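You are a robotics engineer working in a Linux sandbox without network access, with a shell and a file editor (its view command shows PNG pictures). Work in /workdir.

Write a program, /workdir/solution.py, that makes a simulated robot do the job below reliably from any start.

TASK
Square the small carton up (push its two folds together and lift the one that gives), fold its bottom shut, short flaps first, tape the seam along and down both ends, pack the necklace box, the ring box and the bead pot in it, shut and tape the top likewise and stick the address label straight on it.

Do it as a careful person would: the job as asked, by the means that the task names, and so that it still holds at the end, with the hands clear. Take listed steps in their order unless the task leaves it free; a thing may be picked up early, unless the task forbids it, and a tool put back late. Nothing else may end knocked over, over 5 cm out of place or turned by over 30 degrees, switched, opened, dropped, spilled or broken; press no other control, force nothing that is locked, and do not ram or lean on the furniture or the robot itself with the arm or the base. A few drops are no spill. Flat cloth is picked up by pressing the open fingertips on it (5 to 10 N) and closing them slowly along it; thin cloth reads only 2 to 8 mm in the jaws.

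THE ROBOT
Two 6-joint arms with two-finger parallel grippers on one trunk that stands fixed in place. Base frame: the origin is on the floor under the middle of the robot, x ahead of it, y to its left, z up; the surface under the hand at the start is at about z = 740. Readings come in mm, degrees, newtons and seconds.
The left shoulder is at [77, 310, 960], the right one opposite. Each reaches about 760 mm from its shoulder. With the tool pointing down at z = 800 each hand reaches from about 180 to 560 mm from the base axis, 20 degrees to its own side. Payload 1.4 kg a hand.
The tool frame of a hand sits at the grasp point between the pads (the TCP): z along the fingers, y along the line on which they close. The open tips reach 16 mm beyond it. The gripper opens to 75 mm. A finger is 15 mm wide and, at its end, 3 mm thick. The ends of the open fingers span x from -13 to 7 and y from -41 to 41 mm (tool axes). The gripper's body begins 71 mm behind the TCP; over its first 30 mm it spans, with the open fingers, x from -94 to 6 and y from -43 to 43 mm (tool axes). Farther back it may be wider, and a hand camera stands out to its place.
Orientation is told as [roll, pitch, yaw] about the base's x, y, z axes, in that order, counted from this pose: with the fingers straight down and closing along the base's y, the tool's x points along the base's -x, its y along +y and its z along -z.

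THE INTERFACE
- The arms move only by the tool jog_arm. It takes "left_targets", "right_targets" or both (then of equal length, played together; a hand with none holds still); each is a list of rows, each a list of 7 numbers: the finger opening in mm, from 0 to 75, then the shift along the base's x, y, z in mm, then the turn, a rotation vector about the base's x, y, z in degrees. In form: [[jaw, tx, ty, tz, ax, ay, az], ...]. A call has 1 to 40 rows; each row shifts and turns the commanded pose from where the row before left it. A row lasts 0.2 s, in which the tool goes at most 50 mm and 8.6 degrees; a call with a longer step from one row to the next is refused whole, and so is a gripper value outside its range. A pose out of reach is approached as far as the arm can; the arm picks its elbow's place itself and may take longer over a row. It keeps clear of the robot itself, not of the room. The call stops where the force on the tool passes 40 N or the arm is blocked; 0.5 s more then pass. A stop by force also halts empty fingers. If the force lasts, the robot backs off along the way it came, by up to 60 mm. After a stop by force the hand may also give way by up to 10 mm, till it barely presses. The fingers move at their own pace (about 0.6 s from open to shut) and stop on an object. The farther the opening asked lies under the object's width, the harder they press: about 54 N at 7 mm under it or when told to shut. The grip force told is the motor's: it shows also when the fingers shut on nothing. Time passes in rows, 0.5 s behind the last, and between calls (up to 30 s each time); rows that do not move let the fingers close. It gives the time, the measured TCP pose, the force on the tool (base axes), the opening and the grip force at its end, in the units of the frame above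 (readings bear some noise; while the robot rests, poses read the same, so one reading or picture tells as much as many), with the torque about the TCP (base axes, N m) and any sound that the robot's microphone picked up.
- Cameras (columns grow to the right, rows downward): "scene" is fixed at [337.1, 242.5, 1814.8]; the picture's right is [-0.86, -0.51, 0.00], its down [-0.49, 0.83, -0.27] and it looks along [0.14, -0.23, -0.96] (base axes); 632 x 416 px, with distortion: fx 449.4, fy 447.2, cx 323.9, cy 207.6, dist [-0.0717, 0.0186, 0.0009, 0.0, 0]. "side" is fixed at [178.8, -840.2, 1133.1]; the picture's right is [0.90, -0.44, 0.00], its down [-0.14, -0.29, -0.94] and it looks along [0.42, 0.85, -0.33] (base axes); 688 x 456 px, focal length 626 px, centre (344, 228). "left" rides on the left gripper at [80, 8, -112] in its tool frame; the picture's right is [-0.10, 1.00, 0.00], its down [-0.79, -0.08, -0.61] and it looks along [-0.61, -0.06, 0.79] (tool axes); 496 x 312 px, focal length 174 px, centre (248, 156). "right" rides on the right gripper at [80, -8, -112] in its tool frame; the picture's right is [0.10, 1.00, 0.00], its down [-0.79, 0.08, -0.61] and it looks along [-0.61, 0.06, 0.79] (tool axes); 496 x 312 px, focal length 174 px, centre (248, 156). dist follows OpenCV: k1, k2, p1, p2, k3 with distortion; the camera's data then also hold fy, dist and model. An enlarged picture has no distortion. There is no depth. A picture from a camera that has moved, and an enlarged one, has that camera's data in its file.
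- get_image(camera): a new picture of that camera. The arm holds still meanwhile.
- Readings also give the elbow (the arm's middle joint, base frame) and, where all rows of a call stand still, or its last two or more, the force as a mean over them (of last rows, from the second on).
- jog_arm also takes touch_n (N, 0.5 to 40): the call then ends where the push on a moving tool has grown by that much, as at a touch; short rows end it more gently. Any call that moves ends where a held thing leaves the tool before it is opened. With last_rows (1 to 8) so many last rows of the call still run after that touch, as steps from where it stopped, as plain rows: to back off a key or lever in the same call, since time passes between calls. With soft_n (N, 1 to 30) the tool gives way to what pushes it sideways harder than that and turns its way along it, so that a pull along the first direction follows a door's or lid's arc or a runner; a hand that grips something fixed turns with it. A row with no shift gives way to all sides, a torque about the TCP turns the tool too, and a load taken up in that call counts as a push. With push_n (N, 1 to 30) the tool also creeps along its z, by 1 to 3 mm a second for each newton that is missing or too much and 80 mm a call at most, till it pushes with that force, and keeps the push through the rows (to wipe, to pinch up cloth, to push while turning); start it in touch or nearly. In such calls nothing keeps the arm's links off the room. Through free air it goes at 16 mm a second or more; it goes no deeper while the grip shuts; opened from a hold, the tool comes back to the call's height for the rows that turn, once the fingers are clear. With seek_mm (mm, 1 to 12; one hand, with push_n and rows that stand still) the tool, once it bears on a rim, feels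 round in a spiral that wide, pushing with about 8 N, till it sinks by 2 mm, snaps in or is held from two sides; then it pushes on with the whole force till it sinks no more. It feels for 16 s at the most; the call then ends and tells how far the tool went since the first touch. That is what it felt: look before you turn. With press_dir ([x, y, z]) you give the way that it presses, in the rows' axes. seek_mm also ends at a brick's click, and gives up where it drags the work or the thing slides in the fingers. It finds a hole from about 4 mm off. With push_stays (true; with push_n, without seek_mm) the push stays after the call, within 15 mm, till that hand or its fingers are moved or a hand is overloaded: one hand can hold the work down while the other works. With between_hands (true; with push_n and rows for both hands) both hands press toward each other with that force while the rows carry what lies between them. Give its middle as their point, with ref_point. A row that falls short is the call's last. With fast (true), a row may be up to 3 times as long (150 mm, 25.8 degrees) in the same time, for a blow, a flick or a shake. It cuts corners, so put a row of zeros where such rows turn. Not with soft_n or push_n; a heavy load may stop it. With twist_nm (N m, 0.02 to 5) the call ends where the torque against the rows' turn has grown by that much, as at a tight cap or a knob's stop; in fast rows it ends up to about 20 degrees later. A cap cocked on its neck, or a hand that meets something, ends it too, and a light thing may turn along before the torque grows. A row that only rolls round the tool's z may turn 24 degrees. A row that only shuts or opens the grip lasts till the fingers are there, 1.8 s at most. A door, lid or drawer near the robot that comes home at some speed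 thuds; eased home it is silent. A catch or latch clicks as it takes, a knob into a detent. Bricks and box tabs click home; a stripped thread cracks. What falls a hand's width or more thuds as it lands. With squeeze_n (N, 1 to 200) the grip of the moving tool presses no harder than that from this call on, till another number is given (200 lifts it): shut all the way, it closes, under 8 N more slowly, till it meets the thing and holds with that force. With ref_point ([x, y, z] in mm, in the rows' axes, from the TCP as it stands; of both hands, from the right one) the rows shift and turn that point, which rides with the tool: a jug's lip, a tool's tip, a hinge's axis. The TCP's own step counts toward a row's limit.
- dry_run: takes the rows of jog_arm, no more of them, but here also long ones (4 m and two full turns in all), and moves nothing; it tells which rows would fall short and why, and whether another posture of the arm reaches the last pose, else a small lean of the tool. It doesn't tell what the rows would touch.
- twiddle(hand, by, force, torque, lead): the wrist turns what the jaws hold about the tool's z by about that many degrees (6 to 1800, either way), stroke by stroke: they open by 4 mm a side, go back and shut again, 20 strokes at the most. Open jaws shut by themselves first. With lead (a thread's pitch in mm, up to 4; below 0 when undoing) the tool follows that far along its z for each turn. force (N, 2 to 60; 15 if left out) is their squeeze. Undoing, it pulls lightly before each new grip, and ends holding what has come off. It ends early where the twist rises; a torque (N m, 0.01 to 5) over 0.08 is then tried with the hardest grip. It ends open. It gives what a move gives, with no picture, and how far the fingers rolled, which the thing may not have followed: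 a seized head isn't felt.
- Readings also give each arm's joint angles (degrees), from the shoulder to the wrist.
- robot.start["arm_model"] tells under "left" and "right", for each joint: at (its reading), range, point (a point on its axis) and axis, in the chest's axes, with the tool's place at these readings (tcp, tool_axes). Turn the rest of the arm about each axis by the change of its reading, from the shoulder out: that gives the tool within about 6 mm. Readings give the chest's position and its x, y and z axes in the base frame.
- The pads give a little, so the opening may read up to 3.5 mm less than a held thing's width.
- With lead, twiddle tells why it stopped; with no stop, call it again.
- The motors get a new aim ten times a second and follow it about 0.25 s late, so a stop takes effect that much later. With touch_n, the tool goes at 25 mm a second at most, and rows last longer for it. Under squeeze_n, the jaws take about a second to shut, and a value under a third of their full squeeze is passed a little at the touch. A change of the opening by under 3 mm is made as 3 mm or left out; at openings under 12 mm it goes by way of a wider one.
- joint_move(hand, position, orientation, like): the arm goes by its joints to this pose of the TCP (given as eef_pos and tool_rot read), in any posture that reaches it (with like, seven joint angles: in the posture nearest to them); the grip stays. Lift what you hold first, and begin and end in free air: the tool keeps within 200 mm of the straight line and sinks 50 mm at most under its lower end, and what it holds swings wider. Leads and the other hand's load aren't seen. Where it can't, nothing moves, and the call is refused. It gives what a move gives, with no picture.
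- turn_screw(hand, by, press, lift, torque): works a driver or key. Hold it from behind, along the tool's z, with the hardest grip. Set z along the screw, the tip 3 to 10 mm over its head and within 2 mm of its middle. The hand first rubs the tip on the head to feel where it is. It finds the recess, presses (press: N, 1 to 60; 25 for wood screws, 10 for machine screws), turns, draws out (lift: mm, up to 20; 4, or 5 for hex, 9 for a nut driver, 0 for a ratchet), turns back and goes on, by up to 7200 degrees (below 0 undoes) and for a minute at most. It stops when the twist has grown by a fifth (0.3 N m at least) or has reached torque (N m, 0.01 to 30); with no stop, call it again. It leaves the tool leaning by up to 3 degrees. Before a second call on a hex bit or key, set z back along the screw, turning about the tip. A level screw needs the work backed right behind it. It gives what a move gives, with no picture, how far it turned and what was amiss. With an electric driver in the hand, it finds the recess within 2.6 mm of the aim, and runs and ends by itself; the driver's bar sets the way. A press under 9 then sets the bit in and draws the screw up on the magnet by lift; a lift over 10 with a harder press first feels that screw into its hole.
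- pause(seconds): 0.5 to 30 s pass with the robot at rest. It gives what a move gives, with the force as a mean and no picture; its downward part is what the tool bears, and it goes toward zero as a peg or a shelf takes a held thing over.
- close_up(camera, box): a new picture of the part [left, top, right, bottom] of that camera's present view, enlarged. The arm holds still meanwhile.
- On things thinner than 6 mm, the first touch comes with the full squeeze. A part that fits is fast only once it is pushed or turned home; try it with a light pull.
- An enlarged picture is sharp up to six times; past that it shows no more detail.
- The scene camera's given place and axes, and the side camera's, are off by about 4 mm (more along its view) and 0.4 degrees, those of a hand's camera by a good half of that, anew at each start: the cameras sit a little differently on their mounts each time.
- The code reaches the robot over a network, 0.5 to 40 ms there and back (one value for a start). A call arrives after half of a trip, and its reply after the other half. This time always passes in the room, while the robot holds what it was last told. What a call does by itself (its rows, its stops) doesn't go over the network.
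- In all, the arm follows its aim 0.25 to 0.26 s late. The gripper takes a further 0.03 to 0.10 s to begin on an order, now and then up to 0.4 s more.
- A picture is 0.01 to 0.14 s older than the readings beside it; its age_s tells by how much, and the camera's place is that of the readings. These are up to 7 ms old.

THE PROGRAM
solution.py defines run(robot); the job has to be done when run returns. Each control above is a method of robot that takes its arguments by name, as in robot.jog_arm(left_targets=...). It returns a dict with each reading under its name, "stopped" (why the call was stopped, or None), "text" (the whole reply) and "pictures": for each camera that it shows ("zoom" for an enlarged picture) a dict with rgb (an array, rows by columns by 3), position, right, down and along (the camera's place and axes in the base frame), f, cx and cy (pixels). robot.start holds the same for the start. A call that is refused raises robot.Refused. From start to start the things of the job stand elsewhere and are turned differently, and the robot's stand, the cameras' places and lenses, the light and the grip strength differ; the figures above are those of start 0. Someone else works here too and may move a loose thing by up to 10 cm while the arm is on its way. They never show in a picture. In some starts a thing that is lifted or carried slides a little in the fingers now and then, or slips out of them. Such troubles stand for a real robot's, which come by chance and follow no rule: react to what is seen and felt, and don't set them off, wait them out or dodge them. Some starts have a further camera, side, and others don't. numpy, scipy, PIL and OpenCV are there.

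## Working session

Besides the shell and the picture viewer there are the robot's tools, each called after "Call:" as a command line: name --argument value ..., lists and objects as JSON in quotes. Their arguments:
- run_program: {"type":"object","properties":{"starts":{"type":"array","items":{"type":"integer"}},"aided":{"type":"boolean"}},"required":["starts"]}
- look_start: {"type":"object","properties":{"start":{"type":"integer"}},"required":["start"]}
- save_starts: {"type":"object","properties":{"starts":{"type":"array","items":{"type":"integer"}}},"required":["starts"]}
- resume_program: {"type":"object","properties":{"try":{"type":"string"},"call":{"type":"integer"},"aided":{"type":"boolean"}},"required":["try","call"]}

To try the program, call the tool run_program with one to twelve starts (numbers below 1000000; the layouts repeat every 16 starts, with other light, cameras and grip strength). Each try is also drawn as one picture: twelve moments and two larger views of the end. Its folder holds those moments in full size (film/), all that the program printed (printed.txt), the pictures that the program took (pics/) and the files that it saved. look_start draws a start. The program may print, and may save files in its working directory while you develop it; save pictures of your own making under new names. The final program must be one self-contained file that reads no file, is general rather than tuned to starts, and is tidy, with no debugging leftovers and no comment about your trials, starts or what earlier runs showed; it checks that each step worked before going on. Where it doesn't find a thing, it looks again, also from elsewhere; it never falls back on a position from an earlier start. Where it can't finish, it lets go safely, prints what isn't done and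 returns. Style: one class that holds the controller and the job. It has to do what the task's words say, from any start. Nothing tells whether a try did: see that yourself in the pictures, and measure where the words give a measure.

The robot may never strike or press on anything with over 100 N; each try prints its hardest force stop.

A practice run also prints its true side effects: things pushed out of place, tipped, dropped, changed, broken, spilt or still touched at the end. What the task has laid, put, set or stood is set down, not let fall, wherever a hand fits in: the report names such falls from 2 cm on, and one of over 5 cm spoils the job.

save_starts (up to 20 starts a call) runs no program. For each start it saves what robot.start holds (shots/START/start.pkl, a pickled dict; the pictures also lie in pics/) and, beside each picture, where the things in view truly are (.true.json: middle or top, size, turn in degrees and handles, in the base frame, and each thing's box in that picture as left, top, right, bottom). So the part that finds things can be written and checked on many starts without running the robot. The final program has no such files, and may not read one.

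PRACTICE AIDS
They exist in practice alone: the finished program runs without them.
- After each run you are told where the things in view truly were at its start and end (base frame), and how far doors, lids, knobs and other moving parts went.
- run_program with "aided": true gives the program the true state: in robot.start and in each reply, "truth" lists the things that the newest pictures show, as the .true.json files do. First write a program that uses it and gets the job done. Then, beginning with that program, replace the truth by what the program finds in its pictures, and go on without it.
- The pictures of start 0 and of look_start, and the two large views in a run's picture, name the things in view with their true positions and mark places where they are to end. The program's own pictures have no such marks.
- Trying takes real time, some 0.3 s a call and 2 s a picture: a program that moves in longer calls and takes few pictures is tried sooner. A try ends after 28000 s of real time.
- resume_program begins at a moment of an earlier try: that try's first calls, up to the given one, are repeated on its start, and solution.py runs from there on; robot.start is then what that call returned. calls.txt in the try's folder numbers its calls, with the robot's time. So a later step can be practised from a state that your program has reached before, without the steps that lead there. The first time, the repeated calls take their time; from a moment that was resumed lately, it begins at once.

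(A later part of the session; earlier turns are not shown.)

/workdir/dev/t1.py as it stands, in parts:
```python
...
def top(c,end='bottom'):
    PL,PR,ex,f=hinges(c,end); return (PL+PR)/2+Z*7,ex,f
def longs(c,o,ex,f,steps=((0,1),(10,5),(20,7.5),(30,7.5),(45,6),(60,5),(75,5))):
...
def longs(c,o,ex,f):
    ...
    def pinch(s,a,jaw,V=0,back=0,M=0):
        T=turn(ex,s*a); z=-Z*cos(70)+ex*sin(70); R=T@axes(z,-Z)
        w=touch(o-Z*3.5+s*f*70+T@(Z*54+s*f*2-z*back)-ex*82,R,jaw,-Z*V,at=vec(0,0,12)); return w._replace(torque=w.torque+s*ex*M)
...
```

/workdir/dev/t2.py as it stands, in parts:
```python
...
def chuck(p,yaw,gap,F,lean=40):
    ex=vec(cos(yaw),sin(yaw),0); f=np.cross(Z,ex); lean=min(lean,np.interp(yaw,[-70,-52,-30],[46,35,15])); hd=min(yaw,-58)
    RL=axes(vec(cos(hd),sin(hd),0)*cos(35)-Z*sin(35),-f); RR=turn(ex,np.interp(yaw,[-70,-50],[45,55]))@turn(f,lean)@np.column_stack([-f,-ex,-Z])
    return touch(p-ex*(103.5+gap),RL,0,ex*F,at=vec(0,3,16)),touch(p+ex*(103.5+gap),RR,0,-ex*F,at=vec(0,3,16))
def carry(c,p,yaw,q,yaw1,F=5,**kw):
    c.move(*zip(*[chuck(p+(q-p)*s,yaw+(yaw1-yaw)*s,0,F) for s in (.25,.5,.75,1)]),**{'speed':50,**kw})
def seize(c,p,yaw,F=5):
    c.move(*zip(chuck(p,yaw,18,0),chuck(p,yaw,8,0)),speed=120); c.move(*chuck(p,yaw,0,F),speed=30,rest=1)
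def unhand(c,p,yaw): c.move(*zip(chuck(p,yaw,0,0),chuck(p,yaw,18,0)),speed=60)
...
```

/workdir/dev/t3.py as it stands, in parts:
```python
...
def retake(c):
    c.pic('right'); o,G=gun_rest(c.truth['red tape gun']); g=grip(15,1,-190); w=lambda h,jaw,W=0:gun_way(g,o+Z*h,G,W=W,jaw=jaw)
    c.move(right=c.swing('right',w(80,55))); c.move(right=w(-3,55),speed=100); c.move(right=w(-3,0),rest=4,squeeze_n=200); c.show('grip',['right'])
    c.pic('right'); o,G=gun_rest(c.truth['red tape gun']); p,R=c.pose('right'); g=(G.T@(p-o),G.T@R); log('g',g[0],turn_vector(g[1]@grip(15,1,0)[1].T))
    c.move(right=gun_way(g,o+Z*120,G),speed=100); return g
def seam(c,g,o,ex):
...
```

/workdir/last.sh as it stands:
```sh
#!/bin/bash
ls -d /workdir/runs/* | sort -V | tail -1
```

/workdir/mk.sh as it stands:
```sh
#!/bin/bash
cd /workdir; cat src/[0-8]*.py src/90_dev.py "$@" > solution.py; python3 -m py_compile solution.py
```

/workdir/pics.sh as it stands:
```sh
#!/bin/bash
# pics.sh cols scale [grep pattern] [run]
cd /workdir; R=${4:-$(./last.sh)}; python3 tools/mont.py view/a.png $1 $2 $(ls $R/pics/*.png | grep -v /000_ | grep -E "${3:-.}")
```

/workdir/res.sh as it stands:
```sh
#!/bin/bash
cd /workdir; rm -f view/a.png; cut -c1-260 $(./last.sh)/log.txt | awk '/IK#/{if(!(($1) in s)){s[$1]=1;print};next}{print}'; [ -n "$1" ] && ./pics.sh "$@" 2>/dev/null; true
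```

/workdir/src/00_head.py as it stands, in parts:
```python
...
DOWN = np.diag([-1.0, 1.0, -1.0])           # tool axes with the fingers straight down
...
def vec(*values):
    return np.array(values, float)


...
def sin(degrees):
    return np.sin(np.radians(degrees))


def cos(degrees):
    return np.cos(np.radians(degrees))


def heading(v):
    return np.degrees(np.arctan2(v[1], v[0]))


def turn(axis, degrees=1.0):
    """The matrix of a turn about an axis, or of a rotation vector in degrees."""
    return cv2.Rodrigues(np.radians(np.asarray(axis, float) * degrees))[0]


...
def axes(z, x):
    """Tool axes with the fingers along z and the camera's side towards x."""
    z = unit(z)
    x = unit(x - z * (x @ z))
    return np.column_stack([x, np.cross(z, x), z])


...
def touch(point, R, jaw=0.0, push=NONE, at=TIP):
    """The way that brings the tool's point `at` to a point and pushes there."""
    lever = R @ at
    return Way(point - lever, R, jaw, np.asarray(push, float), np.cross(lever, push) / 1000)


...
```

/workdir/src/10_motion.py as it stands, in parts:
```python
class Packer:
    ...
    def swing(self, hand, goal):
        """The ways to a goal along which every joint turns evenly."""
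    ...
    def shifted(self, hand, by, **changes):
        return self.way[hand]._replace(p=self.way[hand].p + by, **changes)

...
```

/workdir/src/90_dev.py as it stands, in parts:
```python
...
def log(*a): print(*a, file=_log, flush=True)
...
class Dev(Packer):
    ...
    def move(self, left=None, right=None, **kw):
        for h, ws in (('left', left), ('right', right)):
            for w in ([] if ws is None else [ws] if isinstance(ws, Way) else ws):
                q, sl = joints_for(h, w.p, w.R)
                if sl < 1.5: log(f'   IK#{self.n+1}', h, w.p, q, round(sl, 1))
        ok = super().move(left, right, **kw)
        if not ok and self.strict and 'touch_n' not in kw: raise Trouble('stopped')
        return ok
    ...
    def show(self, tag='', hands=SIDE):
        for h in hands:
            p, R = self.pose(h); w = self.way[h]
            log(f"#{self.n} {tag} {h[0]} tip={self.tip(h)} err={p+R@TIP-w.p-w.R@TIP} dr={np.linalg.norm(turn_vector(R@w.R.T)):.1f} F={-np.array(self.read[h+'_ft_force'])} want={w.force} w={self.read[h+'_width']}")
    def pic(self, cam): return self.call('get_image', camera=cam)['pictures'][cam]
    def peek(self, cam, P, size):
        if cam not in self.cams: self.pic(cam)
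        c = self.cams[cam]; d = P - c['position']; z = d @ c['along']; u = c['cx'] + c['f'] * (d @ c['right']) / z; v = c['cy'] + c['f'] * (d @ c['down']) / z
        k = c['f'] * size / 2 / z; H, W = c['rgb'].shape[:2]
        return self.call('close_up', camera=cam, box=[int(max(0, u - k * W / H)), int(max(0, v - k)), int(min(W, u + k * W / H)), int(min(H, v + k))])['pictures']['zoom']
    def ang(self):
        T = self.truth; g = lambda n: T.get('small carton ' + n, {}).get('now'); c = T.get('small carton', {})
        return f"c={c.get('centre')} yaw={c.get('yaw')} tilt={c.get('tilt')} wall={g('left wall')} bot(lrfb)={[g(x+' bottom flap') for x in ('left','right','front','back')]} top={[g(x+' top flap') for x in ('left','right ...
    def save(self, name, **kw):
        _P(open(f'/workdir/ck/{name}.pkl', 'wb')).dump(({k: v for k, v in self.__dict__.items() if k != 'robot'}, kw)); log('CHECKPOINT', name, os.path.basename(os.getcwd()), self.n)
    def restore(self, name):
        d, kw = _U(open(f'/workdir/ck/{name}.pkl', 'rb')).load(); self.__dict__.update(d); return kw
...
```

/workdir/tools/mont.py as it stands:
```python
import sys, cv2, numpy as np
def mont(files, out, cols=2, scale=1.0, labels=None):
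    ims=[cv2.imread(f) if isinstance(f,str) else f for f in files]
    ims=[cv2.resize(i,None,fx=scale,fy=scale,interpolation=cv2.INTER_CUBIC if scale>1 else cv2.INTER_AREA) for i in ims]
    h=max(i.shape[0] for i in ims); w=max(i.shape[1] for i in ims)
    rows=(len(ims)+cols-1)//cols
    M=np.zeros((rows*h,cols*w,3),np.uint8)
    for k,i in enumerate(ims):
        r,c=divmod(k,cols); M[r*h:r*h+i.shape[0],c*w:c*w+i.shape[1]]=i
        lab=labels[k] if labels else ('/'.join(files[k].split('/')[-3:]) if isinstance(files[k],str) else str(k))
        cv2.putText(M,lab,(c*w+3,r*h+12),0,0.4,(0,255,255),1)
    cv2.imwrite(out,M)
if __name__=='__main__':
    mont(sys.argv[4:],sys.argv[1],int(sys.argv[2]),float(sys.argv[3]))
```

Call:
run_program --starts '[2]'

```text
start 2: the program ran to its end; ended at 5 s after 31 calls; force stops 0; side effects: none; picture: runs/064_start2/film.png
truly, at the start (base frame, mm): small carton middle [438.0, -122.0, 742.0], turned -90.0 degrees; necklace box middle [497.0, 101.0, 753.0], turned 110.0 degrees; small carton inside top [394.0, -122.0, 813.0], turned -90.0 degrees; ring box middle [560.0, 265.0, 758.0], turned 19.0 degrees; bead pot middle [370.0, 194.0, 767.0], turned -110.0 degrees; address label middle [660.0, 131.0, 815.0], turned -120.0 degrees; small carton left bottom flap middle [356.0, -91.0, 748.0], turned to 0.0 degrees (shut 90.0, open 0.0); small carton front bottom flap middle [352.0, -122.0, 742.0], turned to 0.0 degrees (shut 90.0, open 0.0); small carton left wall middle [439.0, -92.0, 748.0], turned to 2.0 degrees (shut 90.0, open 0.0); small carton back bottom flap middle [351.0, -261.0, 751.0], turned to 0.0 degrees (shut 90.0, open 0.0); small carton right bottom flap middle [355.0, -292.0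, 744.0], turned to -0.0 degrees (shut 90.0, open 0.0); small carton back wall middle [437.0, -262.0, 751.0], turned to 178.0 degrees (shut 90.0, open 0.0); small carton left top flap middle [521.0, -93.0, 748.0], turned to 0.0 degrees (shut 90.0, open 0.0); small carton right wall middle [437.0, -293.0, 744.0], turned to 2.0 degrees (shut 90.0, open 0.0); small carton front top flap middle [525.0, -123.0, 742.0], turned to 0.0 degrees (shut 90.0, open 0.0); small carton back top flap middle [524.0, -263.0, 751.0], turned to 0.0 degrees (shut 90.0, open 0.0)
truly, at the end (base frame, mm): small carton middle [438.0, -122.0, 742.0], turned -90.0 degrees; necklace box middle [497.0, 101.0, 753.0], turned 110.0 degrees; small carton inside top [394.0, -122.0, 813.0], turned -90.0 degrees; ring box middle [560.0, 265.0, 758.0], turned 19.0 degrees; bead pot middle [370.0, 194.0, 767.0], turned -110.0 degrees; address label middle [660.0, 131.0, 815.0], turned -120.0 degrees; red tape gun middle [549.0, -513.0, 769.0], turned 5.0 degrees; small carton right bottom flap middle [355.0, -292.0, 744.0], turned to -0.0 degrees (shut 90.0, open 0.0); small carton right wall middle [437.0, -293.0, 744.0], turned to 2.0 degrees (shut 90.0, open 0.0); small carton back bottom flap middle [351.0, -261.0, 751.0], turned to 0.0 degrees (shut 90.0, open 0.0); small carton back wall middle [437.0, -262.0, 751.0], turned to 178.0 degrees (shut 90.0, open 0.0); small carton right top flap middle [519.0, -293.0, 744.0], turned to -0.0 degrees (shut 90.0, open 0.0); small carton back top flap middle [524.0, -263.0, 751.0], turned to 0.0 degrees (shut 90.0, open 0.0)
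truly, parts that move: small carton left bottom flap turns from 90 (shut) to 0 (open) degrees: 0 at the start, 0 to 0 on the way, 0 at the end; small carton front bottom flap turns from 90 (shut) to 0 (open) degrees: 0 at the start, 0 to 0 on the way, 0 at the end; small carton left wall turns from 90 (shut) to 0 (open) degrees: 2 at the start, 2 to 2 on the way, 2 at the end; small carton back bottom flap turns from 90 (shut) to 0 (open) degrees: 0 at the start, 0 to 0 on the way, 0 at the end; small carton right bottom flap turns from 90 (shut) to 0 (open) degrees: -0 at the start, -0 to -0 on the way, -0 at the end; small carton back wall turns from 90 (shut) to 0 (open) degrees: 178 at the start, 178 to 178 on the way, 178 at the end; small carton left top flap turns from 90 (shut) to 0 (open) degrees: 0 at the start, 0 to 0 on the way, 0 at the end; small carton right wall turns from 90 (shut) to 0 (open) degrees: 2 at the start, 2 to 2 on the way, 2 at the end
```

```bash
cd /workdir; cat $(./last.sh)/log.txt | cut -c1-600
```

```text
820 [206, 206, 206, 206, 'left hand would fall short: row 10, 11, 12, 13, 14, 15, 16, 17, 18, 19, 20, 21, 22, 23, 24']
860 [206, 206, 206, 206, 206]
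900 [182, 176, 176, 176, 176]
940 [116, 110, 110, 110, 104]
1000 ['left hand would fall short: row 34 (row 34: the arm would meet the other arm; short by 6.0', 'every row is in reach', 'every row is in reach', 'every row is in reach', 'every row is in reach']
1060 ['every row is in reach', 'every row is in reach', 'every row is in reach', 'every row is in reach', 'every row is in reach']
every row is in reach
```

```bash
cd /workdir; python3 - <<'EOF'
s=open('dev/t1.py').read()
s=s.replace("T=turn(ex,s*a); z=-Z*cos(70)+ex*sin(70); R=T@axes(z,-Z)","T=turn(ex,s*a); z=-Z*cos(78 if s>0 else 72)+ex*sin(78 if s>0 else 72); R=T@axes(z,-Z)")
open('dev/t1.py','w').write(s)
EOF
cat > dev/e26.py <<'EOF'
def run(robot):
    c=Dev(robot); c.restore('tshort')
    o,ex,f=top(c,'top'); log(o); longs(c,o,ex,f); c.pic('scene'); o,ex,f=top(c,'top'); g=retake(c); c.save('tlong',g=g)
    seam(c,g,o,ex); c.pic('scene'); c.peek('scene',o,300); log(c.ang()); c.save('ttaped',g=g)
EOF
./mk.sh dev/t1.py dev/t2.py dev/t3.py dev/e26.py
```

```text
(no output)
```

Call:
resume_program --try "063_start2" --call 276 --aided true

```text
start 2: the program crashed; ended at 494 s after 9 calls; force stops 0; side effects: order carton front top is still touched; picture: runs/065_start2/film.png
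truly, at the start (base frame, mm): small carton middle [438.0, -122.0, 742.0], turned -90.0 degrees; necklace box middle [497.0, 101.0, 753.0], turned 110.0 degrees; small carton inside top [394.0, -122.0, 813.0], turned -90.0 degrees; ring box middle [560.0, 265.0, 758.0], turned 19.0 degrees; bead pot middle [370.0, 194.0, 767.0], turned -110.0 degrees; address label middle [660.0, 131.0, 815.0], turned -120.0 degrees; small carton left bottom flap middle [356.0, -91.0, 748.0], turned to 0.0 degrees (shut 90.0, open 0.0); small carton front bottom flap middle [352.0, -122.0, 742.0], turned to 0.0 degrees (shut 90.0, open 0.0); small carton left wall middle [439.0, -92.0, 748.0], turned to 2.0 degrees (shut 90.0, open 0.0); small carton back bottom flap middle [351.0, -261.0, 751.0], turned to 0.0 degrees (shut 90.0, open 0.0); small carton right bottom flap middle [355.0, -292.0, 744.0], turned to -0.0 degrees (shut 90.0, open 0.0); small carton back wall middle [437.0, -262.0, 751.0], turned to 178.0 degrees (shut 90.0, open 0.0); small carton left top flap middle [521.0, -93.0, 748.0], turned to 0.0 degrees (shut 90.0, open 0.0); small carton right wall middle [437.0, -293.0, 744.0], turned to 2.0 degrees (shut 90.0, open 0.0); small carton front top flap middle [525.0, -123.0, 742.0], turned to 0.0 degrees (shut 90.0, open 0.0); small carton back top flap middle [524.0, -263.0, 751.0], turned to 0.0 degrees (shut 90.0, open 0.0)
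truly, at the end (base frame, mm): small carton middle [510.0, -137.0, 793.0], turned -45.0 degrees; ring box middle [464.0, -224.0, 765.0], turned 43.0 degrees; bead pot middle [412.0, -178.0, 771.0], turned -136.0 degrees; address label middle [660.0, 131.0, 815.0], turned -120.0 degrees; small carton left top flap middle [414.0, -143.0, 840.0], turned to 88.9 degrees (shut 90.0, open 0.0); small carton left wall middle [388.0, -118.0, 793.0], turned to 88.6 degrees (shut 90.0, open 0.0); small carton front top flap middle [486.0, -162.0, 854.0], turned to 73.8 degrees (shut 90.0, open 0.0); small carton back top flap middle [411.0, -242.0, 879.0], turned to 0.2 degrees (shut 90.0, open 0.0); small carton back wall middle [411.0, -242.0, 793.0], turned to 91.4 degrees (shut 90.0, open 0.0); small carton back bottom flap middle [436.0, -216.0, 742.0], turned to 89.6 degrees (shut 90.0, open 0.0); small carton right top flap middle [507.0, -237.0, 841.0], turned to 88.2 degrees (shut 90.0, open 0.0); small carton right wall middle [533.0, -261.0, 793.0], turned to 88.6 degrees (shut 90.0, open 0.0); red tape gun middle [556.0, -518.0, 769.0], turned 43.0 degrees; label feeder middle [693.0, 111.0, 777.0], turned -120.0 degrees
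truly, parts that move: small carton left bottom flap turns from 90 (shut) to 0 (open) degrees: 0 at the start, 0 to 89.8 on the way, 89.7 at the end; small carton front bottom flap turns from 90 (shut) to 0 (open) degrees: 0 at the start, 0 to 90.1 on the way, 90.1 at the end; small carton left wall turns from 90 (shut) to 0 (open) degrees: 2 at the start, 2 to 88.7 on the way, 88.6 at the end; small carton back bottom flap turns from 90 (shut) to 0 (open) degrees: 0 at the start, 0 to 89.6 on the way, 89.6 at the end; small carton right bottom flap turns from 90 (shut) to 0 (open) degrees: -0 at the start, -0 to 89.8 on the way, 89.8 at the end; small carton back wall turns from 90 (shut) to 0 (open) degrees: 178 at the start, 91.3 to 178 on the way, 91.4 at the end; small carton left top flap turns from 90 (shut) to 0 (open) degrees: 0 at the start, 0 to 128.6 on the way, 88.9 at the end; small carton right wall turns from 90 (shut) to 0 (open) degrees: 2 at the start, 2 to 88.7 on the way, 88.6 at the end
Traceback (most recent call last):
  File "solution.py", line 513, in run
    o,ex,f=top(c,'top'); log(o); longs(c,o,ex,f); c.pic('scene'); o,ex,f=top(c,'top'); g=retake(c); c.save('tlong',g=g)
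                                 ~~~~~^^^^^^^^^^
  File "solution.py", line 336, in longs
    c.move([pinch(1,a,0,5) for a in (60,84)],speed=60,spin=30,rest=2); c.peek('side',o,400); log(80,c.ang()[:-20]); c.show('',['left'])
    ~~~~~~^^^^^^^^^^^^^^^^^^^^^^^^^^^^^^^^^^^^^^^^^^^^^^^^^^^^^^^^^^^
  File "solution.py", line 241, in move
    if not ok and self.strict and 'touch_n' not in kw: raise Trouble('stopped')
                                                       ^^^^^^^^^^^^^^^^^^^^^^^^
<run_path>.Trouble: stopped
```

```bash
cd /workdir; ./res.sh 5 0.55 zoom | sed 's/wall=.*//'
```

```text
[ 461. -189.  847.]
at c=[512.0, -136.0, 792.0] yaw=-45.0 tilt=90 
#279  l tip=[454.6 -82.8 900.4] err=[-2.1  0.1  3.8] dr=0.2 F=[ 1.7 -1.8 -1.1] want=[0. 0. 0.] w=44.4
#279  r tip=[ 455.6 -196.7  846. ] err=[3.1 0.8 9. ] dr=1.3 F=[ 1.4  1.1 -4.1] want=[0. 0. 0.] w=75.0
45 c=[511.0, -136.0, 792.0] yaw=-44.0 tilt=90 
#283  l tip=[ 427.5 -109.4  880.1] err=[-2.2  0.5 -2.4] dr=1.5 F=[-2.1  0.8 -4.6] want=[ 0.  0. -7.] w=2.6
#283  r tip=[ 456.1 -195.7  845.9] err=[3.5 1.8 8.9] dr=1.6 F=[ 1.1 -0.5 -1.3] want=[0. 0. 0.] w=75.0
   !#285 left hand out of reach, approached as far as the arm can: row 6 (row 6: the arm would meet the robot's body; short by 4.0 mm and 4.0 degrees)
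```

View /workdir/view/a.png

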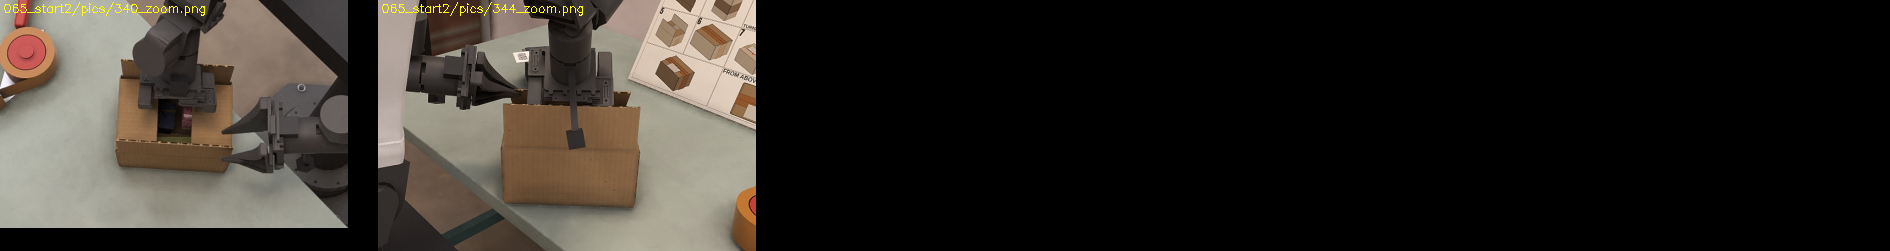

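```bash
cd /workdir; sed -i 's/78 if s>0 else 72/72/g' dev/t1.py; cat > dev/e26.py <<'EOF'
def run(robot):
    c=Dev(robot); c.restore('tshort'); o,ex,f=top(c,'top'); yaw=heading(ex); p=vec(*o[:2],740+70)
    c.move(c.shifted('left',Z*30),c.shifted('right',Z*30)); L,R=chuck(p+Z*130,yaw,45,0); c.move(c.swing('left',L),c.swing('right',R)); seize(c,p,yaw,5); q=vec(470,-178,810); carry(c,p,yaw,q,-56,5,rest=1); c.show(); unhand(c,q,-56); c.move(*chuck(q+Z*130,-56,45,0)); c.pic('scene')
    o,ex,f=top(c,'top'); log(o,heading(ex)); longs(c,o,ex,f); c.pic('scene'); o,ex,f=top(c,'top'); g=retake(c); c.save('tlong',g=g)
    seam(c,g,o,ex); c.pic('scene'); c.peek('scene',o,300); log(c.ang()); c.save('ttaped',g=g)
EOF
./mk.sh dev/t1.py dev/t2.py dev/t3.py dev/e26.py
```

```text
(no output)
```

Call:
resume_program --try "063_start2" --call 276 --aided true

```text
start 2: the program crashed; ended at 578 s after 56 calls; force stops 0; side effects: order gun is still touched; order carton is still touched; picture: runs/066_start2/film.png
truly, at the start (base frame, mm): small carton middle [438.0, -122.0, 742.0], turned -90.0 degrees; necklace box middle [497.0, 101.0, 753.0], turned 110.0 degrees; small carton inside top [394.0, -122.0, 813.0], turned -90.0 degrees; ring box middle [560.0, 265.0, 758.0], turned 19.0 degrees; bead pot middle [370.0, 194.0, 767.0], turned -110.0 degrees; address label middle [660.0, 131.0, 815.0], turned -120.0 degrees; small carton left bottom flap middle [356.0, -91.0, 748.0], turned to 0.0 degrees (shut 90.0, open 0.0); small carton front bottom flap middle [352.0, -122.0, 742.0], turned to 0.0 degrees (shut 90.0, open 0.0); small carton left wall middle [439.0, -92.0, 748.0], turned to 2.0 degrees (shut 90.0, open 0.0); small carton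 back bottom flap middle [351.0, -261.0, 751.0], turned to 0.0 degrees (shut 90.0, open 0.0); small carton right bottom flap middle [355.0, -292.0, 744.0], turned to -0.0 degrees (shut 90.0, open 0.0); small carton back wall middle [437.0, -262.0, 751.0], turned to 178.0 degrees (shut 90.0, open 0.0); small carton left top flap middle [521.0, -93.0, 748.0], turned to 0.0 degrees (shut 90.0, open 0.0); small carton right wall middle [437.0, -293.0, 744.0], turned to 2.0 degrees (shut 90.0, open 0.0); small carton front top flap middle [525.0, -123.0, 742.0], turned to 0.0 degrees (shut 90.0, open 0.0); small carton back top flap middle [524.0, -263.0, 751.0], turned to 0.0 degrees (shut 90.0, open 0.0)
truly, at the end (base frame, mm): small carton middle [452.0, -98.0, 792.0], turned -57.0 degrees; necklace box middle [421.0, -110.0, 760.0], turned -53.0 degrees; ring box middle [388.0, -169.0, 765.0], turned 31.0 degrees; address label middle [660.0, 131.0, 815.0], turned -120.0 degrees; red tape gun middle [373.0, -90.0, 942.0], turned -62.0 degrees; small carton right bottom flap middle [427.0, -193.0, 746.0], turned to 89.7 degrees (shut 90.0, open 0.0); small carton front top flap middle [439.0, -106.0, 875.0], turned to 26.7 degrees (shut 90.0, open 0.0); small carton left top flap middle [357.0, -81.0, 843.0], turned to 84.7 degrees (shut 90.0, open 0.0); small carton right wall middle [447.0, -223.0, 793.0], turned to 89.3 degrees (shut 90.0, open 0.0); small carton right top flap middle [428.0, -193.0, 843.0], turned to 85.2 degrees (shut 90.0, open 0.0); small carton left bottom flap middle [356.0, -82.0, 746.0], turned to 89.7 degrees (shut 90.0, open 0.0); small carton back bottom flap middle [362.0, -158.0, 742.0], turned to 89.6 degrees (shut 90.0, open 0.0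); small carton back top flap middle [348.0, -167.0, 875.0], turned to 30.1 degrees (shut 90.0, open 0.0); small carton left wall middle [337.0, -52.0, 793.0], turned to 89.3 degrees (shut 90.0, open 0.0); small carton back wall middle [332.0, -177.0, 793.0], turned to 90.7 degrees (shut 90.0, open 0.0); label feeder middle [693.0, 111.0, 777.0], turned -120.0 degrees
truly, parts that move: small carton left bottom flap turns from 90 (shut) to 0 (open) degrees: 0 at the start, 0 to 89.8 on the way, 89.7 at the end; small carton front bottom flap turns from 90 (shut) to 0 (open) degrees: 0 at the start, 0 to 90.1 on the way, 90 at the end; small carton left wall turns from 90 (shut) to 0 (open) degrees: 2 at the start, 2 to 89.3 on the way, 89.3 at the end; small carton back bottom flap turns from 90 (shut) to 0 (open) degrees: 0 at the start, 0 to 89.6 on the way, 89.6 at the end; small carton right bottom flap turns from 90 (shut) to 0 (open) degrees: -0 at the start, -0 to 89.8 on the way, 89.7 at the end; small carton back wall turns from 90 (shut) to 0 (open) degrees: 178 at the start, 90.7 to 178 on the way, 90.7 at the end; small carton left top flap turns from 90 (shut) to 0 (open) degrees: 0 at the start, 0 to 90.7 on the way, 84.7 at the end; small carton right wall turns from 90 (shut) to 0 (open) degrees: 2 at the start, 2 to 89.3 on the way, 89.3 at the end
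Traceback (most recent call last):
  File "solution.py", line 515, in run
    seam(c,g,o,ex); c.pic('scene'); c.peek('scene',o,300); log(c.ang()); c.save('ttaped',g=g)
    ~~~~^^^^^^^^^^
  File "solution.py", line 501, in seam
    go('e',[at(175,36,6,0,1.5)],cam=None)
    ~~^^^^^^^^^^^^^^^^^^^^^^^^^^^^^^^^^^^
  File "solution.py", line 354, in go
    ok=c.move(left,ways,**{'speed':40,'rest':1,**kw}); p,R=c.pose('right'); G=R@g[1].T; d=p-G@g[0]-o; F=-vec(*c.read['right_ft_force'])-Z*4.7
  File "solution.py", line 241, in move
    if not ok and self.strict and 'touch_n' not in kw: raise Trouble('stopped')
                                                       ^^^^^^^^^^^^^^^^^^^^^^^^
<run_path>.Trouble: stopped
```

```bash
cd /workdir; ./res.sh 5 0.55 zoom | sed 's/wall=.*//'
```

```text
   IK#278 right [ 549.2 -288.1  950.2] [-11.1  61.5  25.5  93.2  37.8 -69.7] -5.2
#281  l tip=[407.1 -96.8 814.4] err=[-6.  -3.2  1.9] dr=0.4 F=[ 4.4 -3.2  0.5] want=[ 2.8 -4.1  0. ] w=0.0
#281  r tip=[ 530.4 -265.1  806.8] err=[-0.  -0.1 -2.1] dr=1.0 F=[-6.4  8.   1. ] want=[-2.8  4.1  0. ] w=0.0
   IK#283 right [ 552.7 -315.9  946.7] [-16.4  70.5  13.8 103.8  29.6 -73.9] -15.8
[ 471.  -180.5  847. ] -53.97262661489639
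   IK#285 right [ 541.8 -295.   948.8] [-12.8  63.   24.3  95.9  35.5 -67.2] -7.9
at c=[529.0, -136.0, 792.0] yaw=-54.0 tilt=90 
#287  l tip=[481.1 -75.5 899.5] err=[-2.2 -0.6  3.2] dr=0.3 F=[ 0.5 -0.7 -0.3] want=[0. 0. 0.] w=45.2
#287  r tip=[ 463.6 -186.3  847.6] err=[ 2.3  1.3 10.6] dr=1.5 F=[ 0.6 -0.  -2.6] want=[0. 0. 0.] w=74.8
45 c=[527.0, -137.0, 793.0] yaw=-53.0 tilt=90 
#291  l tip=[449.7 -98.2 881.1] err=[-2.9 -1.  -1.2] dr=1.8 F=[-0.  -1.3 -6.1] want=[ 0.  0. -7.] w=2.4
#291  r tip=[ 464.1 -186.3  847.6] err=[ 2.8  1.3 10.6] dr=1.6 F=[ 0.5 -0.1 -1.2] want=[0. 0. 0.] w=74.8
80 c=[527.0, -137.0, 793.0] yaw=-54.0 tilt=90 
#294  l tip=[ 436.7 -108.5  850.3] err=[-2.7 -1.6 -0.8] dr=1.7 F=[-0.6 -1.4 -3.5] want=[ 0.  0. -5.] w=2.6
free c=[527.0, -138.0, 793.0] yaw=-53.0 tilt=90 
80 c=[529.0, -141.0, 793.0] yaw=-53.0 tilt=90 
#303  l tip=[ 406.8 -126.8  850.6] err=[-3.9  0.9 -0.4] dr=0.3 F=[-0.3 -0.1 -5.2] want=[ 0.  0. -5.] w=2.4
free c=[530.0, -142.0, 793.0] yaw=-53.0 tilt=90 
#312 grip r tip=[ 535.3 -561.2  748.5] err=[-0.2 -0.9  6. ] dr=0.9 F=[ 1.9 -1.4 -0.9] want=[0. 0. 0.] w=21.8
g [-190.1    5.    30.6] [-0.7  1.   0.6]
   IK#314 right [ 532.3 -563.8  884. ] [-38.   73.4  13.8  89.9  75.9  99.3] -1.9
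CHECKPOINT tlong 066_start2 314
   IK#315 left [ 470.4 -182.   916.5] [48.3 65.6 25.5 47.3 85.4  1.1] 1.3
   IK#316 left [ 472.6 -185.6  899.6] [49.3 72.8 13.8 55.5 87.7 -2.9] -5.8
#316 held l tip=[ 452.7 -174.1  835.8] err=[-25.8  19.4 -11.2] dr=7.3 F=[  2.3  -3.1 -18.2] want=[  0.   0. -13.] w=40.4
   IK#317 right [ 532.3 -563.8  984. ] [-38.   63.4  13.8  99.8  75.9  99.3] -19.1
   IK#318 right [ 528.  -524.3  981.3] [-35.9  59.3  20.5  90.9  72.   87.3] -2.9
high True roller al=159 f=-4 z=58 e=91 F=0.3,1.9,-2.7 
near True roller al=151 f=3 z=-37 e=88 F=-0.1,1.4,-1.8 c=[601.0, -239.0, 793.0] yaw=-67.0 tilt=90 
touch True roller al=122 f=4 z=-48 e=87 F=-1.1,-0.6,-2.3 
   IK#322 left [ 472.6 -185.6  859.6] [49.3 77.  13.8 51.3 87.7 -2.9] -0.5
press True roller al=74 f=-2 z=-55 e=94 F=-3.8,-1.1,-1.1 
5N True roller al=79 f=-6 z=-22 e=94 F=-2.5,0.4,2.0 c=[602.0, -237.0, 793.0] yaw=-67.0 tilt=90 
   IK#325 left [ 472.6 -185.6  859.6] [49.3 77.  13.8 51.3 87.7 -2.9] -0.5
-8 [82.9 -3.5 -9.9]
   IK#326 left [ 472.6 -185.6  859.6] [49.3 77.  13.8 51.3 87.7 -2.9] -0.5
top True roller al=82 f=-16 z=-14 e=88 F=-6.0,-2.5,-1.5 c=[600.0, -247.0, 794.0] yaw=-70.0 tilt=90 
   IK#328 left [ 472.6 -185.6  859.6] [49.3 77.  13.8 51.3 87.7 -2.9] -0.5
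mid True roller al=-82 f=-43 z=-48 e=56 F=-1.7,0.9,-0.6 c=[455.0, -91.0, 793.0] yaw=-53.0 tilt=90 
   IK#331 left [ 518.6 -150.4  882.7] [ 38.6  76.2  13.8  51.6  58.7 -33.2] -2.5
   !#332 right hand out of reach, approached as far as the arm can: row 5 (row 5: the arm would meet the other arm; short by 5.0 mm and 3.0 degrees)
```

View /workdir/view/a.png

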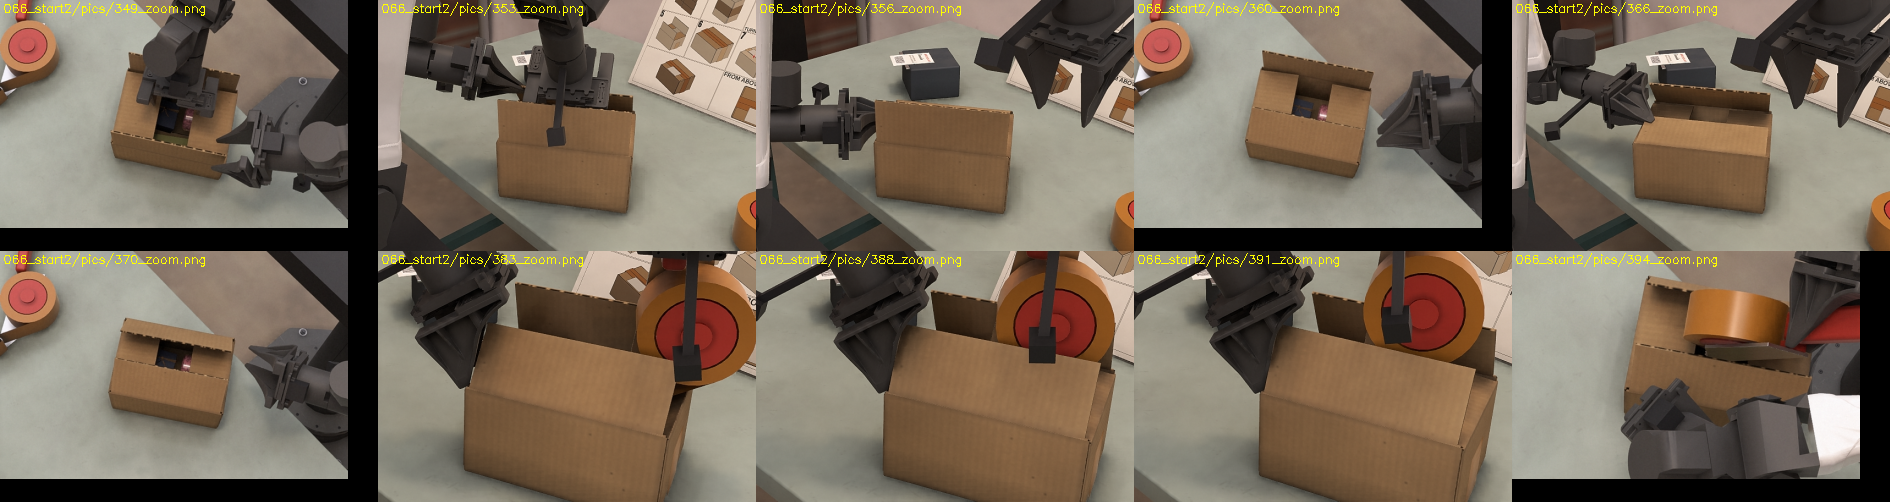

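```bash
cd /workdir; cat > dev/e28.py <<'EOF'
def run(robot):
    c=Dev(robot); c.move(c.swing('left',touch(vec(250,420,1050),turn(Y,-20)@DOWN,75)),c.swing('right',touch(vec(250,-330,1050),turn(Y,-20)@DOWN,75))); c.pic('scene'); c.pic('side')
    T=c.truth
    for n in ('red tape gun','address label','label feeder'): log(T.get(n))
    g=vec(*T['red tape gun']['centre']); l=vec(*T['address label']['centre'])
    c.peek('scene',g,340); c.peek('side',g,200); c.peek('scene',l,170); c.peek('side',l,120)
    d=vec(cos(-120),sin(-120),0)
    c.move(c.swing('left',touch(l+d*110-X*60+Z*10,axes(vec(1,-.2,-.5),-Z),75))); c.peek('left',l,150)
    c.move(c.swing('left',touch(vec(430,60,900),axes(-Z*cos(20)+X*sin(20),-X),0))); c.peek('side',vec(420,60,1000),300)
    c.move(c.swing('left',touch(vec(430,60,900),axes(-Z*cos(20)+X*sin(20),-Y),75))); c.peek('side',vec(420,60,1000),300)
EOF
./mk.sh dev/e28.py
```

```text
(no output)
```

Call:
run_program --starts '[2]' --aided true

```text
start 2: the program crashed; ended at 2 s after 3 calls; force stops 0; side effects: none; picture: runs/067_start2/film.png
truly, at the start (base frame, mm): small carton middle [438.0, -122.0, 742.0], turned -90.0 degrees; necklace box middle [497.0, 101.0, 753.0], turned 110.0 degrees; small carton inside top [394.0, -122.0, 813.0], turned -90.0 degrees; ring box middle [560.0, 265.0, 758.0], turned 19.0 degrees; bead pot middle [370.0, 194.0, 767.0], turned -110.0 degrees; address label middle [660.0, 131.0, 815.0], turned -120.0 degrees; small carton left bottom flap middle [356.0, -91.0, 748.0], turned to 0.0 degrees (shut 90.0, open 0.0); small carton front bottom flap middle [352.0, -122.0, 742.0], turned to 0.0 degrees (shut 90.0, open 0.0); small carton left wall middle [439.0, -92.0, 748.0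], turned to 2.0 degrees (shut 90.0, open 0.0); small carton back bottom flap middle [351.0, -261.0, 751.0], turned to 0.0 degrees (shut 90.0, open 0.0); small carton right bottom flap middle [355.0, -292.0, 744.0], turned to -0.0 degrees (shut 90.0, open 0.0); small carton back wall middle [437.0, -262.0, 751.0], turned to 178.0 degrees (shut 90.0, open 0.0); small carton left top flap middle [521.0, -93.0, 748.0], turned to 0.0 degrees (shut 90.0, open 0.0); small carton right wall middle [437.0, -293.0, 744.0], turned to 2.0 degrees (shut 90.0, open 0.0); small carton front top flap middle [525.0, -123.0, 742.0], turned to 0.0 degrees (shut 90.0, open 0.0); small carton back top flap middle [524.0, -263.0, 751.0], turned to 0.0 degrees (shut 90.0, open 0.0)
truly, at the end (base frame, mm): small carton middle [438.0, -122.0, 742.0], turned -90.0 degrees; necklace box middle [497.0, 101.0, 753.0], turned 110.0 degrees; small carton inside top [394.0, -122.0, 813.0], turned -90.0 degrees; ring box middle [560.0, 265.0, 758.0], turned 19.0 degrees; bead pot middle [370.0, 194.0, 767.0], turned -110.0 degrees; address label middle [660.0, 131.0, 815.0], turned -120.0 degrees; small carton back bottom flap middle [351.0, -261.0, 751.0], turned to 0.0 degrees (shut 90.0, open 0.0); small carton right bottom flap middle [355.0, -292.0, 744.0], turned to -0.0 degrees (shut 90.0, open 0.0); small carton back wall middle [437.0, -262.0, 751.0], turned to 178.0 degrees (shut 90.0, open 0.0); small carton right wall middle [437.0, -293.0, 744.0], turned to 2.0 degrees (shut 90.0, open 0.0); small carton front bottom flap middle [352.0, -122.0, 742.0], turned to 0.0 degrees (shut 90.0, open 0.0); small carton left bottom flap middle [356.0, -91.0, 748.0], turned to 0.0 degrees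 (shut 90.0, open 0.0); small carton right top flap middle [519.0, -293.0, 744.0], turned to -0.0 degrees (shut 90.0, open 0.0); small carton back top flap middle [524.0, -263.0, 751.0], turned to 0.0 degrees (shut 90.0, open 0.0); small carton left wall middle [439.0, -92.0, 748.0], turned to 2.0 degrees (shut 90.0, open 0.0)
truly, parts that move: small carton left bottom flap turns from 90 (shut) to 0 (open) degrees: 0 at the start, 0 to 0 on the way, 0 at the end; small carton front bottom flap turns from 90 (shut) to 0 (open) degrees: 0 at the start, 0 to 0 on the way, 0 at the end; small carton left wall turns from 90 (shut) to 0 (open) degrees: 2 at the start, 2 to 2 on the way, 2 at the end; small carton back bottom flap turns from 90 (shut) to 0 (open) degrees: 0 at the start, 0 to 0 on the way, 0 at the end; small carton right bottom flap turns from 90 (shut) to 0 (open) degrees: -0 at the start, -0 to -0 on the way, -0 at the end; small carton back wall turns from 90 (shut) to 0 (open) degrees: 178 at the start, 178 to 178 on the way, 178 at the end; small carton left top flap turns from 90 (shut) to 0 (open) degrees: 0 at the start, 0 to 0 on the way, 0 at the end; small carton right wall turns from 90 (shut) to 0 (open) degrees: 2 at the start, 2 to 2 on the way, 2 at the end
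Traceback (most recent call last):
  File "solution.py", line 280, in run
    g=vec(*T['red tape gun']['centre']); l=vec(*T['address label']['centre'])
           ~^^^^^^^^^^^^^^^^
KeyError: 'red tape gun'
```

```bash
cd /workdir; cat $(./last.sh)/log.txt | cut -c1-700; ./pics.sh 3 1 zoom
```

```text
None
{'name': 'address label', 'centre': [660.0, 131.0, 815.0], 'size': [60.0, 90.0, 0.0], 'yaw': -120.0, 'tilt': 0, 'foot_top_z': [814.0, 816.0], 'n': 3}
NoneTraceback (most recent call last):
  File "/workdir/tools/mont.py", line 14, in <module>
    mont(sys.argv[4:],sys.argv[1],int(sys.argv[2]),float(sys.argv[3]))
    ~~~~^^^^^^^^^^^^^^^^^^^^^^^^^^^^^^^^^^^^^^^^^^^^^^^^^^^^^^^^^^^^^^
  File "/workdir/tools/mont.py", line 5, in mont
    h=max(i.shape[0] for i in ims); w=max(i.shape[1] for i in ims)
ValueError: max() iterable argument is empty
```

View /workdir/view/a.png

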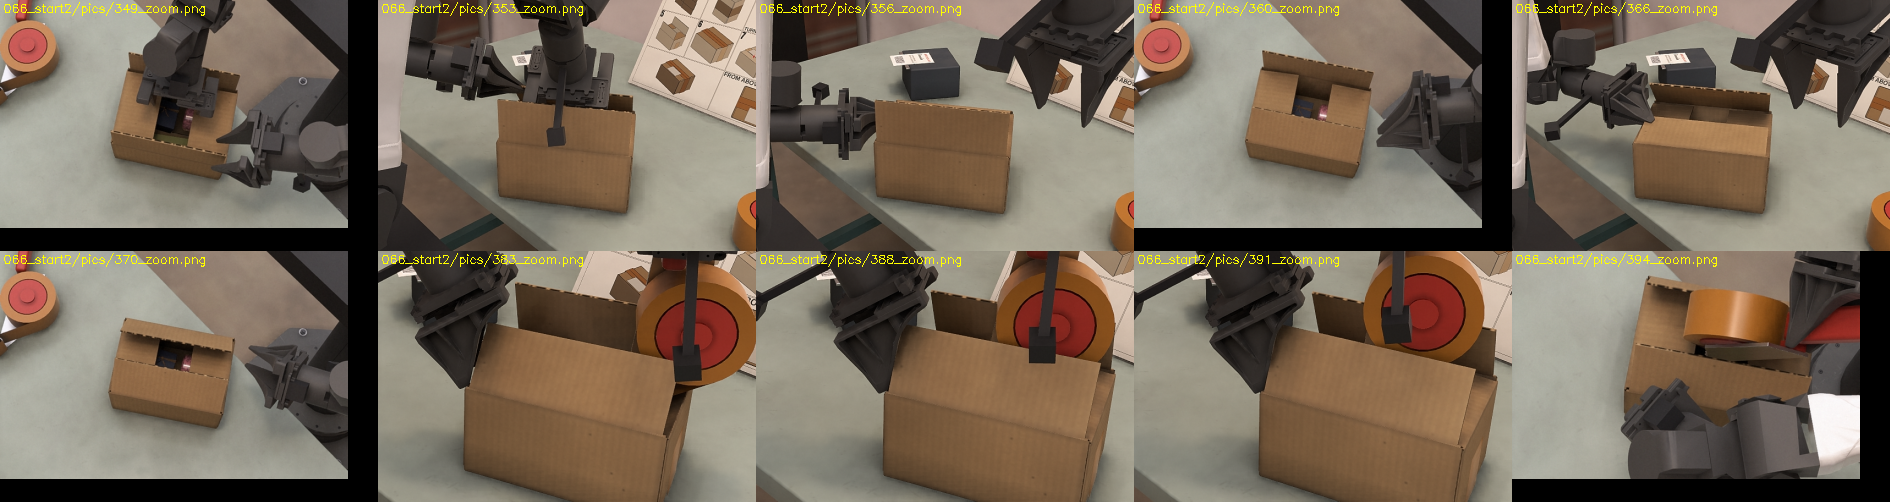

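```bash
cd /workdir; sed -i "s/g=vec(\*T\['red tape gun'\]\['centre'\])/g=vec(549,-513,769)/; s/vec(250,-330,1050)/vec(260,-130,1050)/" dev/e28.py; ./mk.sh dev/e28.py
```

```text
(no output)
```

Call:
run_program --starts '[2]' --aided true

```text
start 2: the program ran to its end; ended at 12 s after 13 calls; force stops 0; side effects: none; picture: runs/068_start2/film.png
truly, at the start (base frame, mm): small carton middle [438.0, -122.0, 742.0], turned -90.0 degrees; necklace box middle [497.0, 101.0, 753.0], turned 110.0 degrees; small carton inside top [394.0, -122.0, 813.0], turned -90.0 degrees; ring box middle [560.0, 265.0, 758.0], turned 19.0 degrees; bead pot middle [370.0, 194.0, 767.0], turned -110.0 degrees; address label middle [660.0, 131.0, 815.0], turned -120.0 degrees; small carton left bottom flap middle [356.0, -91.0, 748.0], turned to 0.0 degrees (shut 90.0, open 0.0); small carton front bottom flap middle [352.0, -122.0, 742.0], turned to 0.0 degrees (shut 90.0, open 0.0); small carton left wall middle [439.0, -92.0, 748.0], turned to 2.0 degrees (shut 90.0, open 0.0); small carton back bottom flap middle [351.0, -261.0, 751.0], turned to 0.0 degrees (shut 90.0, open 0.0); small carton right bottom flap middle [355.0, -292.0, 744.0], turned to -0.0 degrees (shut 90.0, open 0.0); small carton back wall middle [437.0, -262.0, 751.0], turned to 178.0 degrees (shut 90.0, open 0.0); small carton left top flap middle [521.0, -93.0, 748.0], turned to 0.0 degrees (shut 90.0, open 0.0); small carton right wall middle [437.0, -293.0, 744.0], turned to 2.0 degrees (shut 90.0, open 0.0); small carton front top flap middle [525.0, -123.0, 742.0], turned to 0.0 degrees (shut 90.0, open 0.0); small carton back top flap middle [524.0, -263.0, 751.0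], turned to 0.0 degrees (shut 90.0, open 0.0)
truly, at the end (base frame, mm): small carton middle [438.0, -122.0, 742.0], turned -90.0 degrees; necklace box middle [497.0, 101.0, 753.0], turned 110.0 degrees; small carton inside top [394.0, -122.0, 813.0], turned -90.0 degrees; ring box middle [560.0, 265.0, 758.0], turned 19.0 degrees; bead pot middle [370.0, 194.0, 767.0], turned -110.0 degrees; address label middle [660.0, 131.0, 815.0], turned -120.0 degrees; small carton left wall middle [439.0, -92.0, 748.0], turned to 2.0 degrees (shut 90.0, open 0.0); small carton left bottom flap middle [356.0, -91.0, 748.0], turned to 0.0 degrees (shut 90.0, open 0.0); small carton left top flap middle [521.0, -93.0, 748.0], turned to 0.0 degrees (shut 90.0, open 0.0); small carton front bottom flap middle [352.0, -122.0, 742.0], turned to 0.0 degrees (shut 90.0, open 0.0); small carton front top flap middle [525.0, -123.0, 742.0], turned to 0.0 degrees (shut 90.0, open 0.0); label feeder middle [693.0, 111.0, 777.0], turned -120.0 degrees; small carton back bottom flap middle [351.0, -261.0, 751.0], turned to 0.0 degrees (shut 90.0, open 0.0); small carton back wall middle [437.0, -262.0, 751.0], turned to 178.0 degrees (shut 90.0, open 0.0); small carton right bottom flap middle [355.0, -292.0, 744.0], turned to -0.0 degrees (shut 90.0, open 0.0); small carton back top flap middle [524.0, -263.0, 751.0], turned to 0.0 degrees (shut 90.0, open 0.0)
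truly, parts that move: small carton left bottom flap turns from 90 (shut) to 0 (open) degrees: 0 at the start, 0 to 0 on the way, 0 at the end; small carton front bottom flap turns from 90 (shut) to 0 (open) degrees: 0 at the start, 0 to 0 on the way, 0 at the end; small carton left wall turns from 90 (shut) to 0 (open) degrees: 2 at the start, 2 to 2 on the way, 2 at the end; small carton back bottom flap turns from 90 (shut) to 0 (open) degrees: 0 at the start, 0 to 0 on the way, 0 at the end; small carton right bottom flap turns from 90 (shut) to 0 (open) degrees: -0 at the start, -0 to -0 on the way, -0 at the end; small carton back wall turns from 90 (shut) to 0 (open) degrees: 178 at the start, 178 to 178 on the way, 178 at the end; small carton left top flap turns from 90 (shut) to 0 (open) degrees: 0 at the start, 0 to 0 on the way, 0 at the end; small carton right wall turns from 90 (shut) to 0 (open) degrees: 2 at the start, 2 to 2 on the way, 2 at the end
```

```bash
cd /workdir; cat $(./last.sh)/log.txt | cut -c1-700; ./pics.sh 3 1 zoom
```

```text
None
{'name': 'address label', 'centre': [660.0, 131.0, 815.0], 'size': [60.0, 90.0, 0.0], 'yaw': -120.0, 'tilt': 0, 'foot_top_z': [814.0, 816.0], 'n': 3}
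None
   IK#12 left [424.5  60.  915. ] [ 32.5  17.8 102.   43.2 100.6 120.9] -2.9
```

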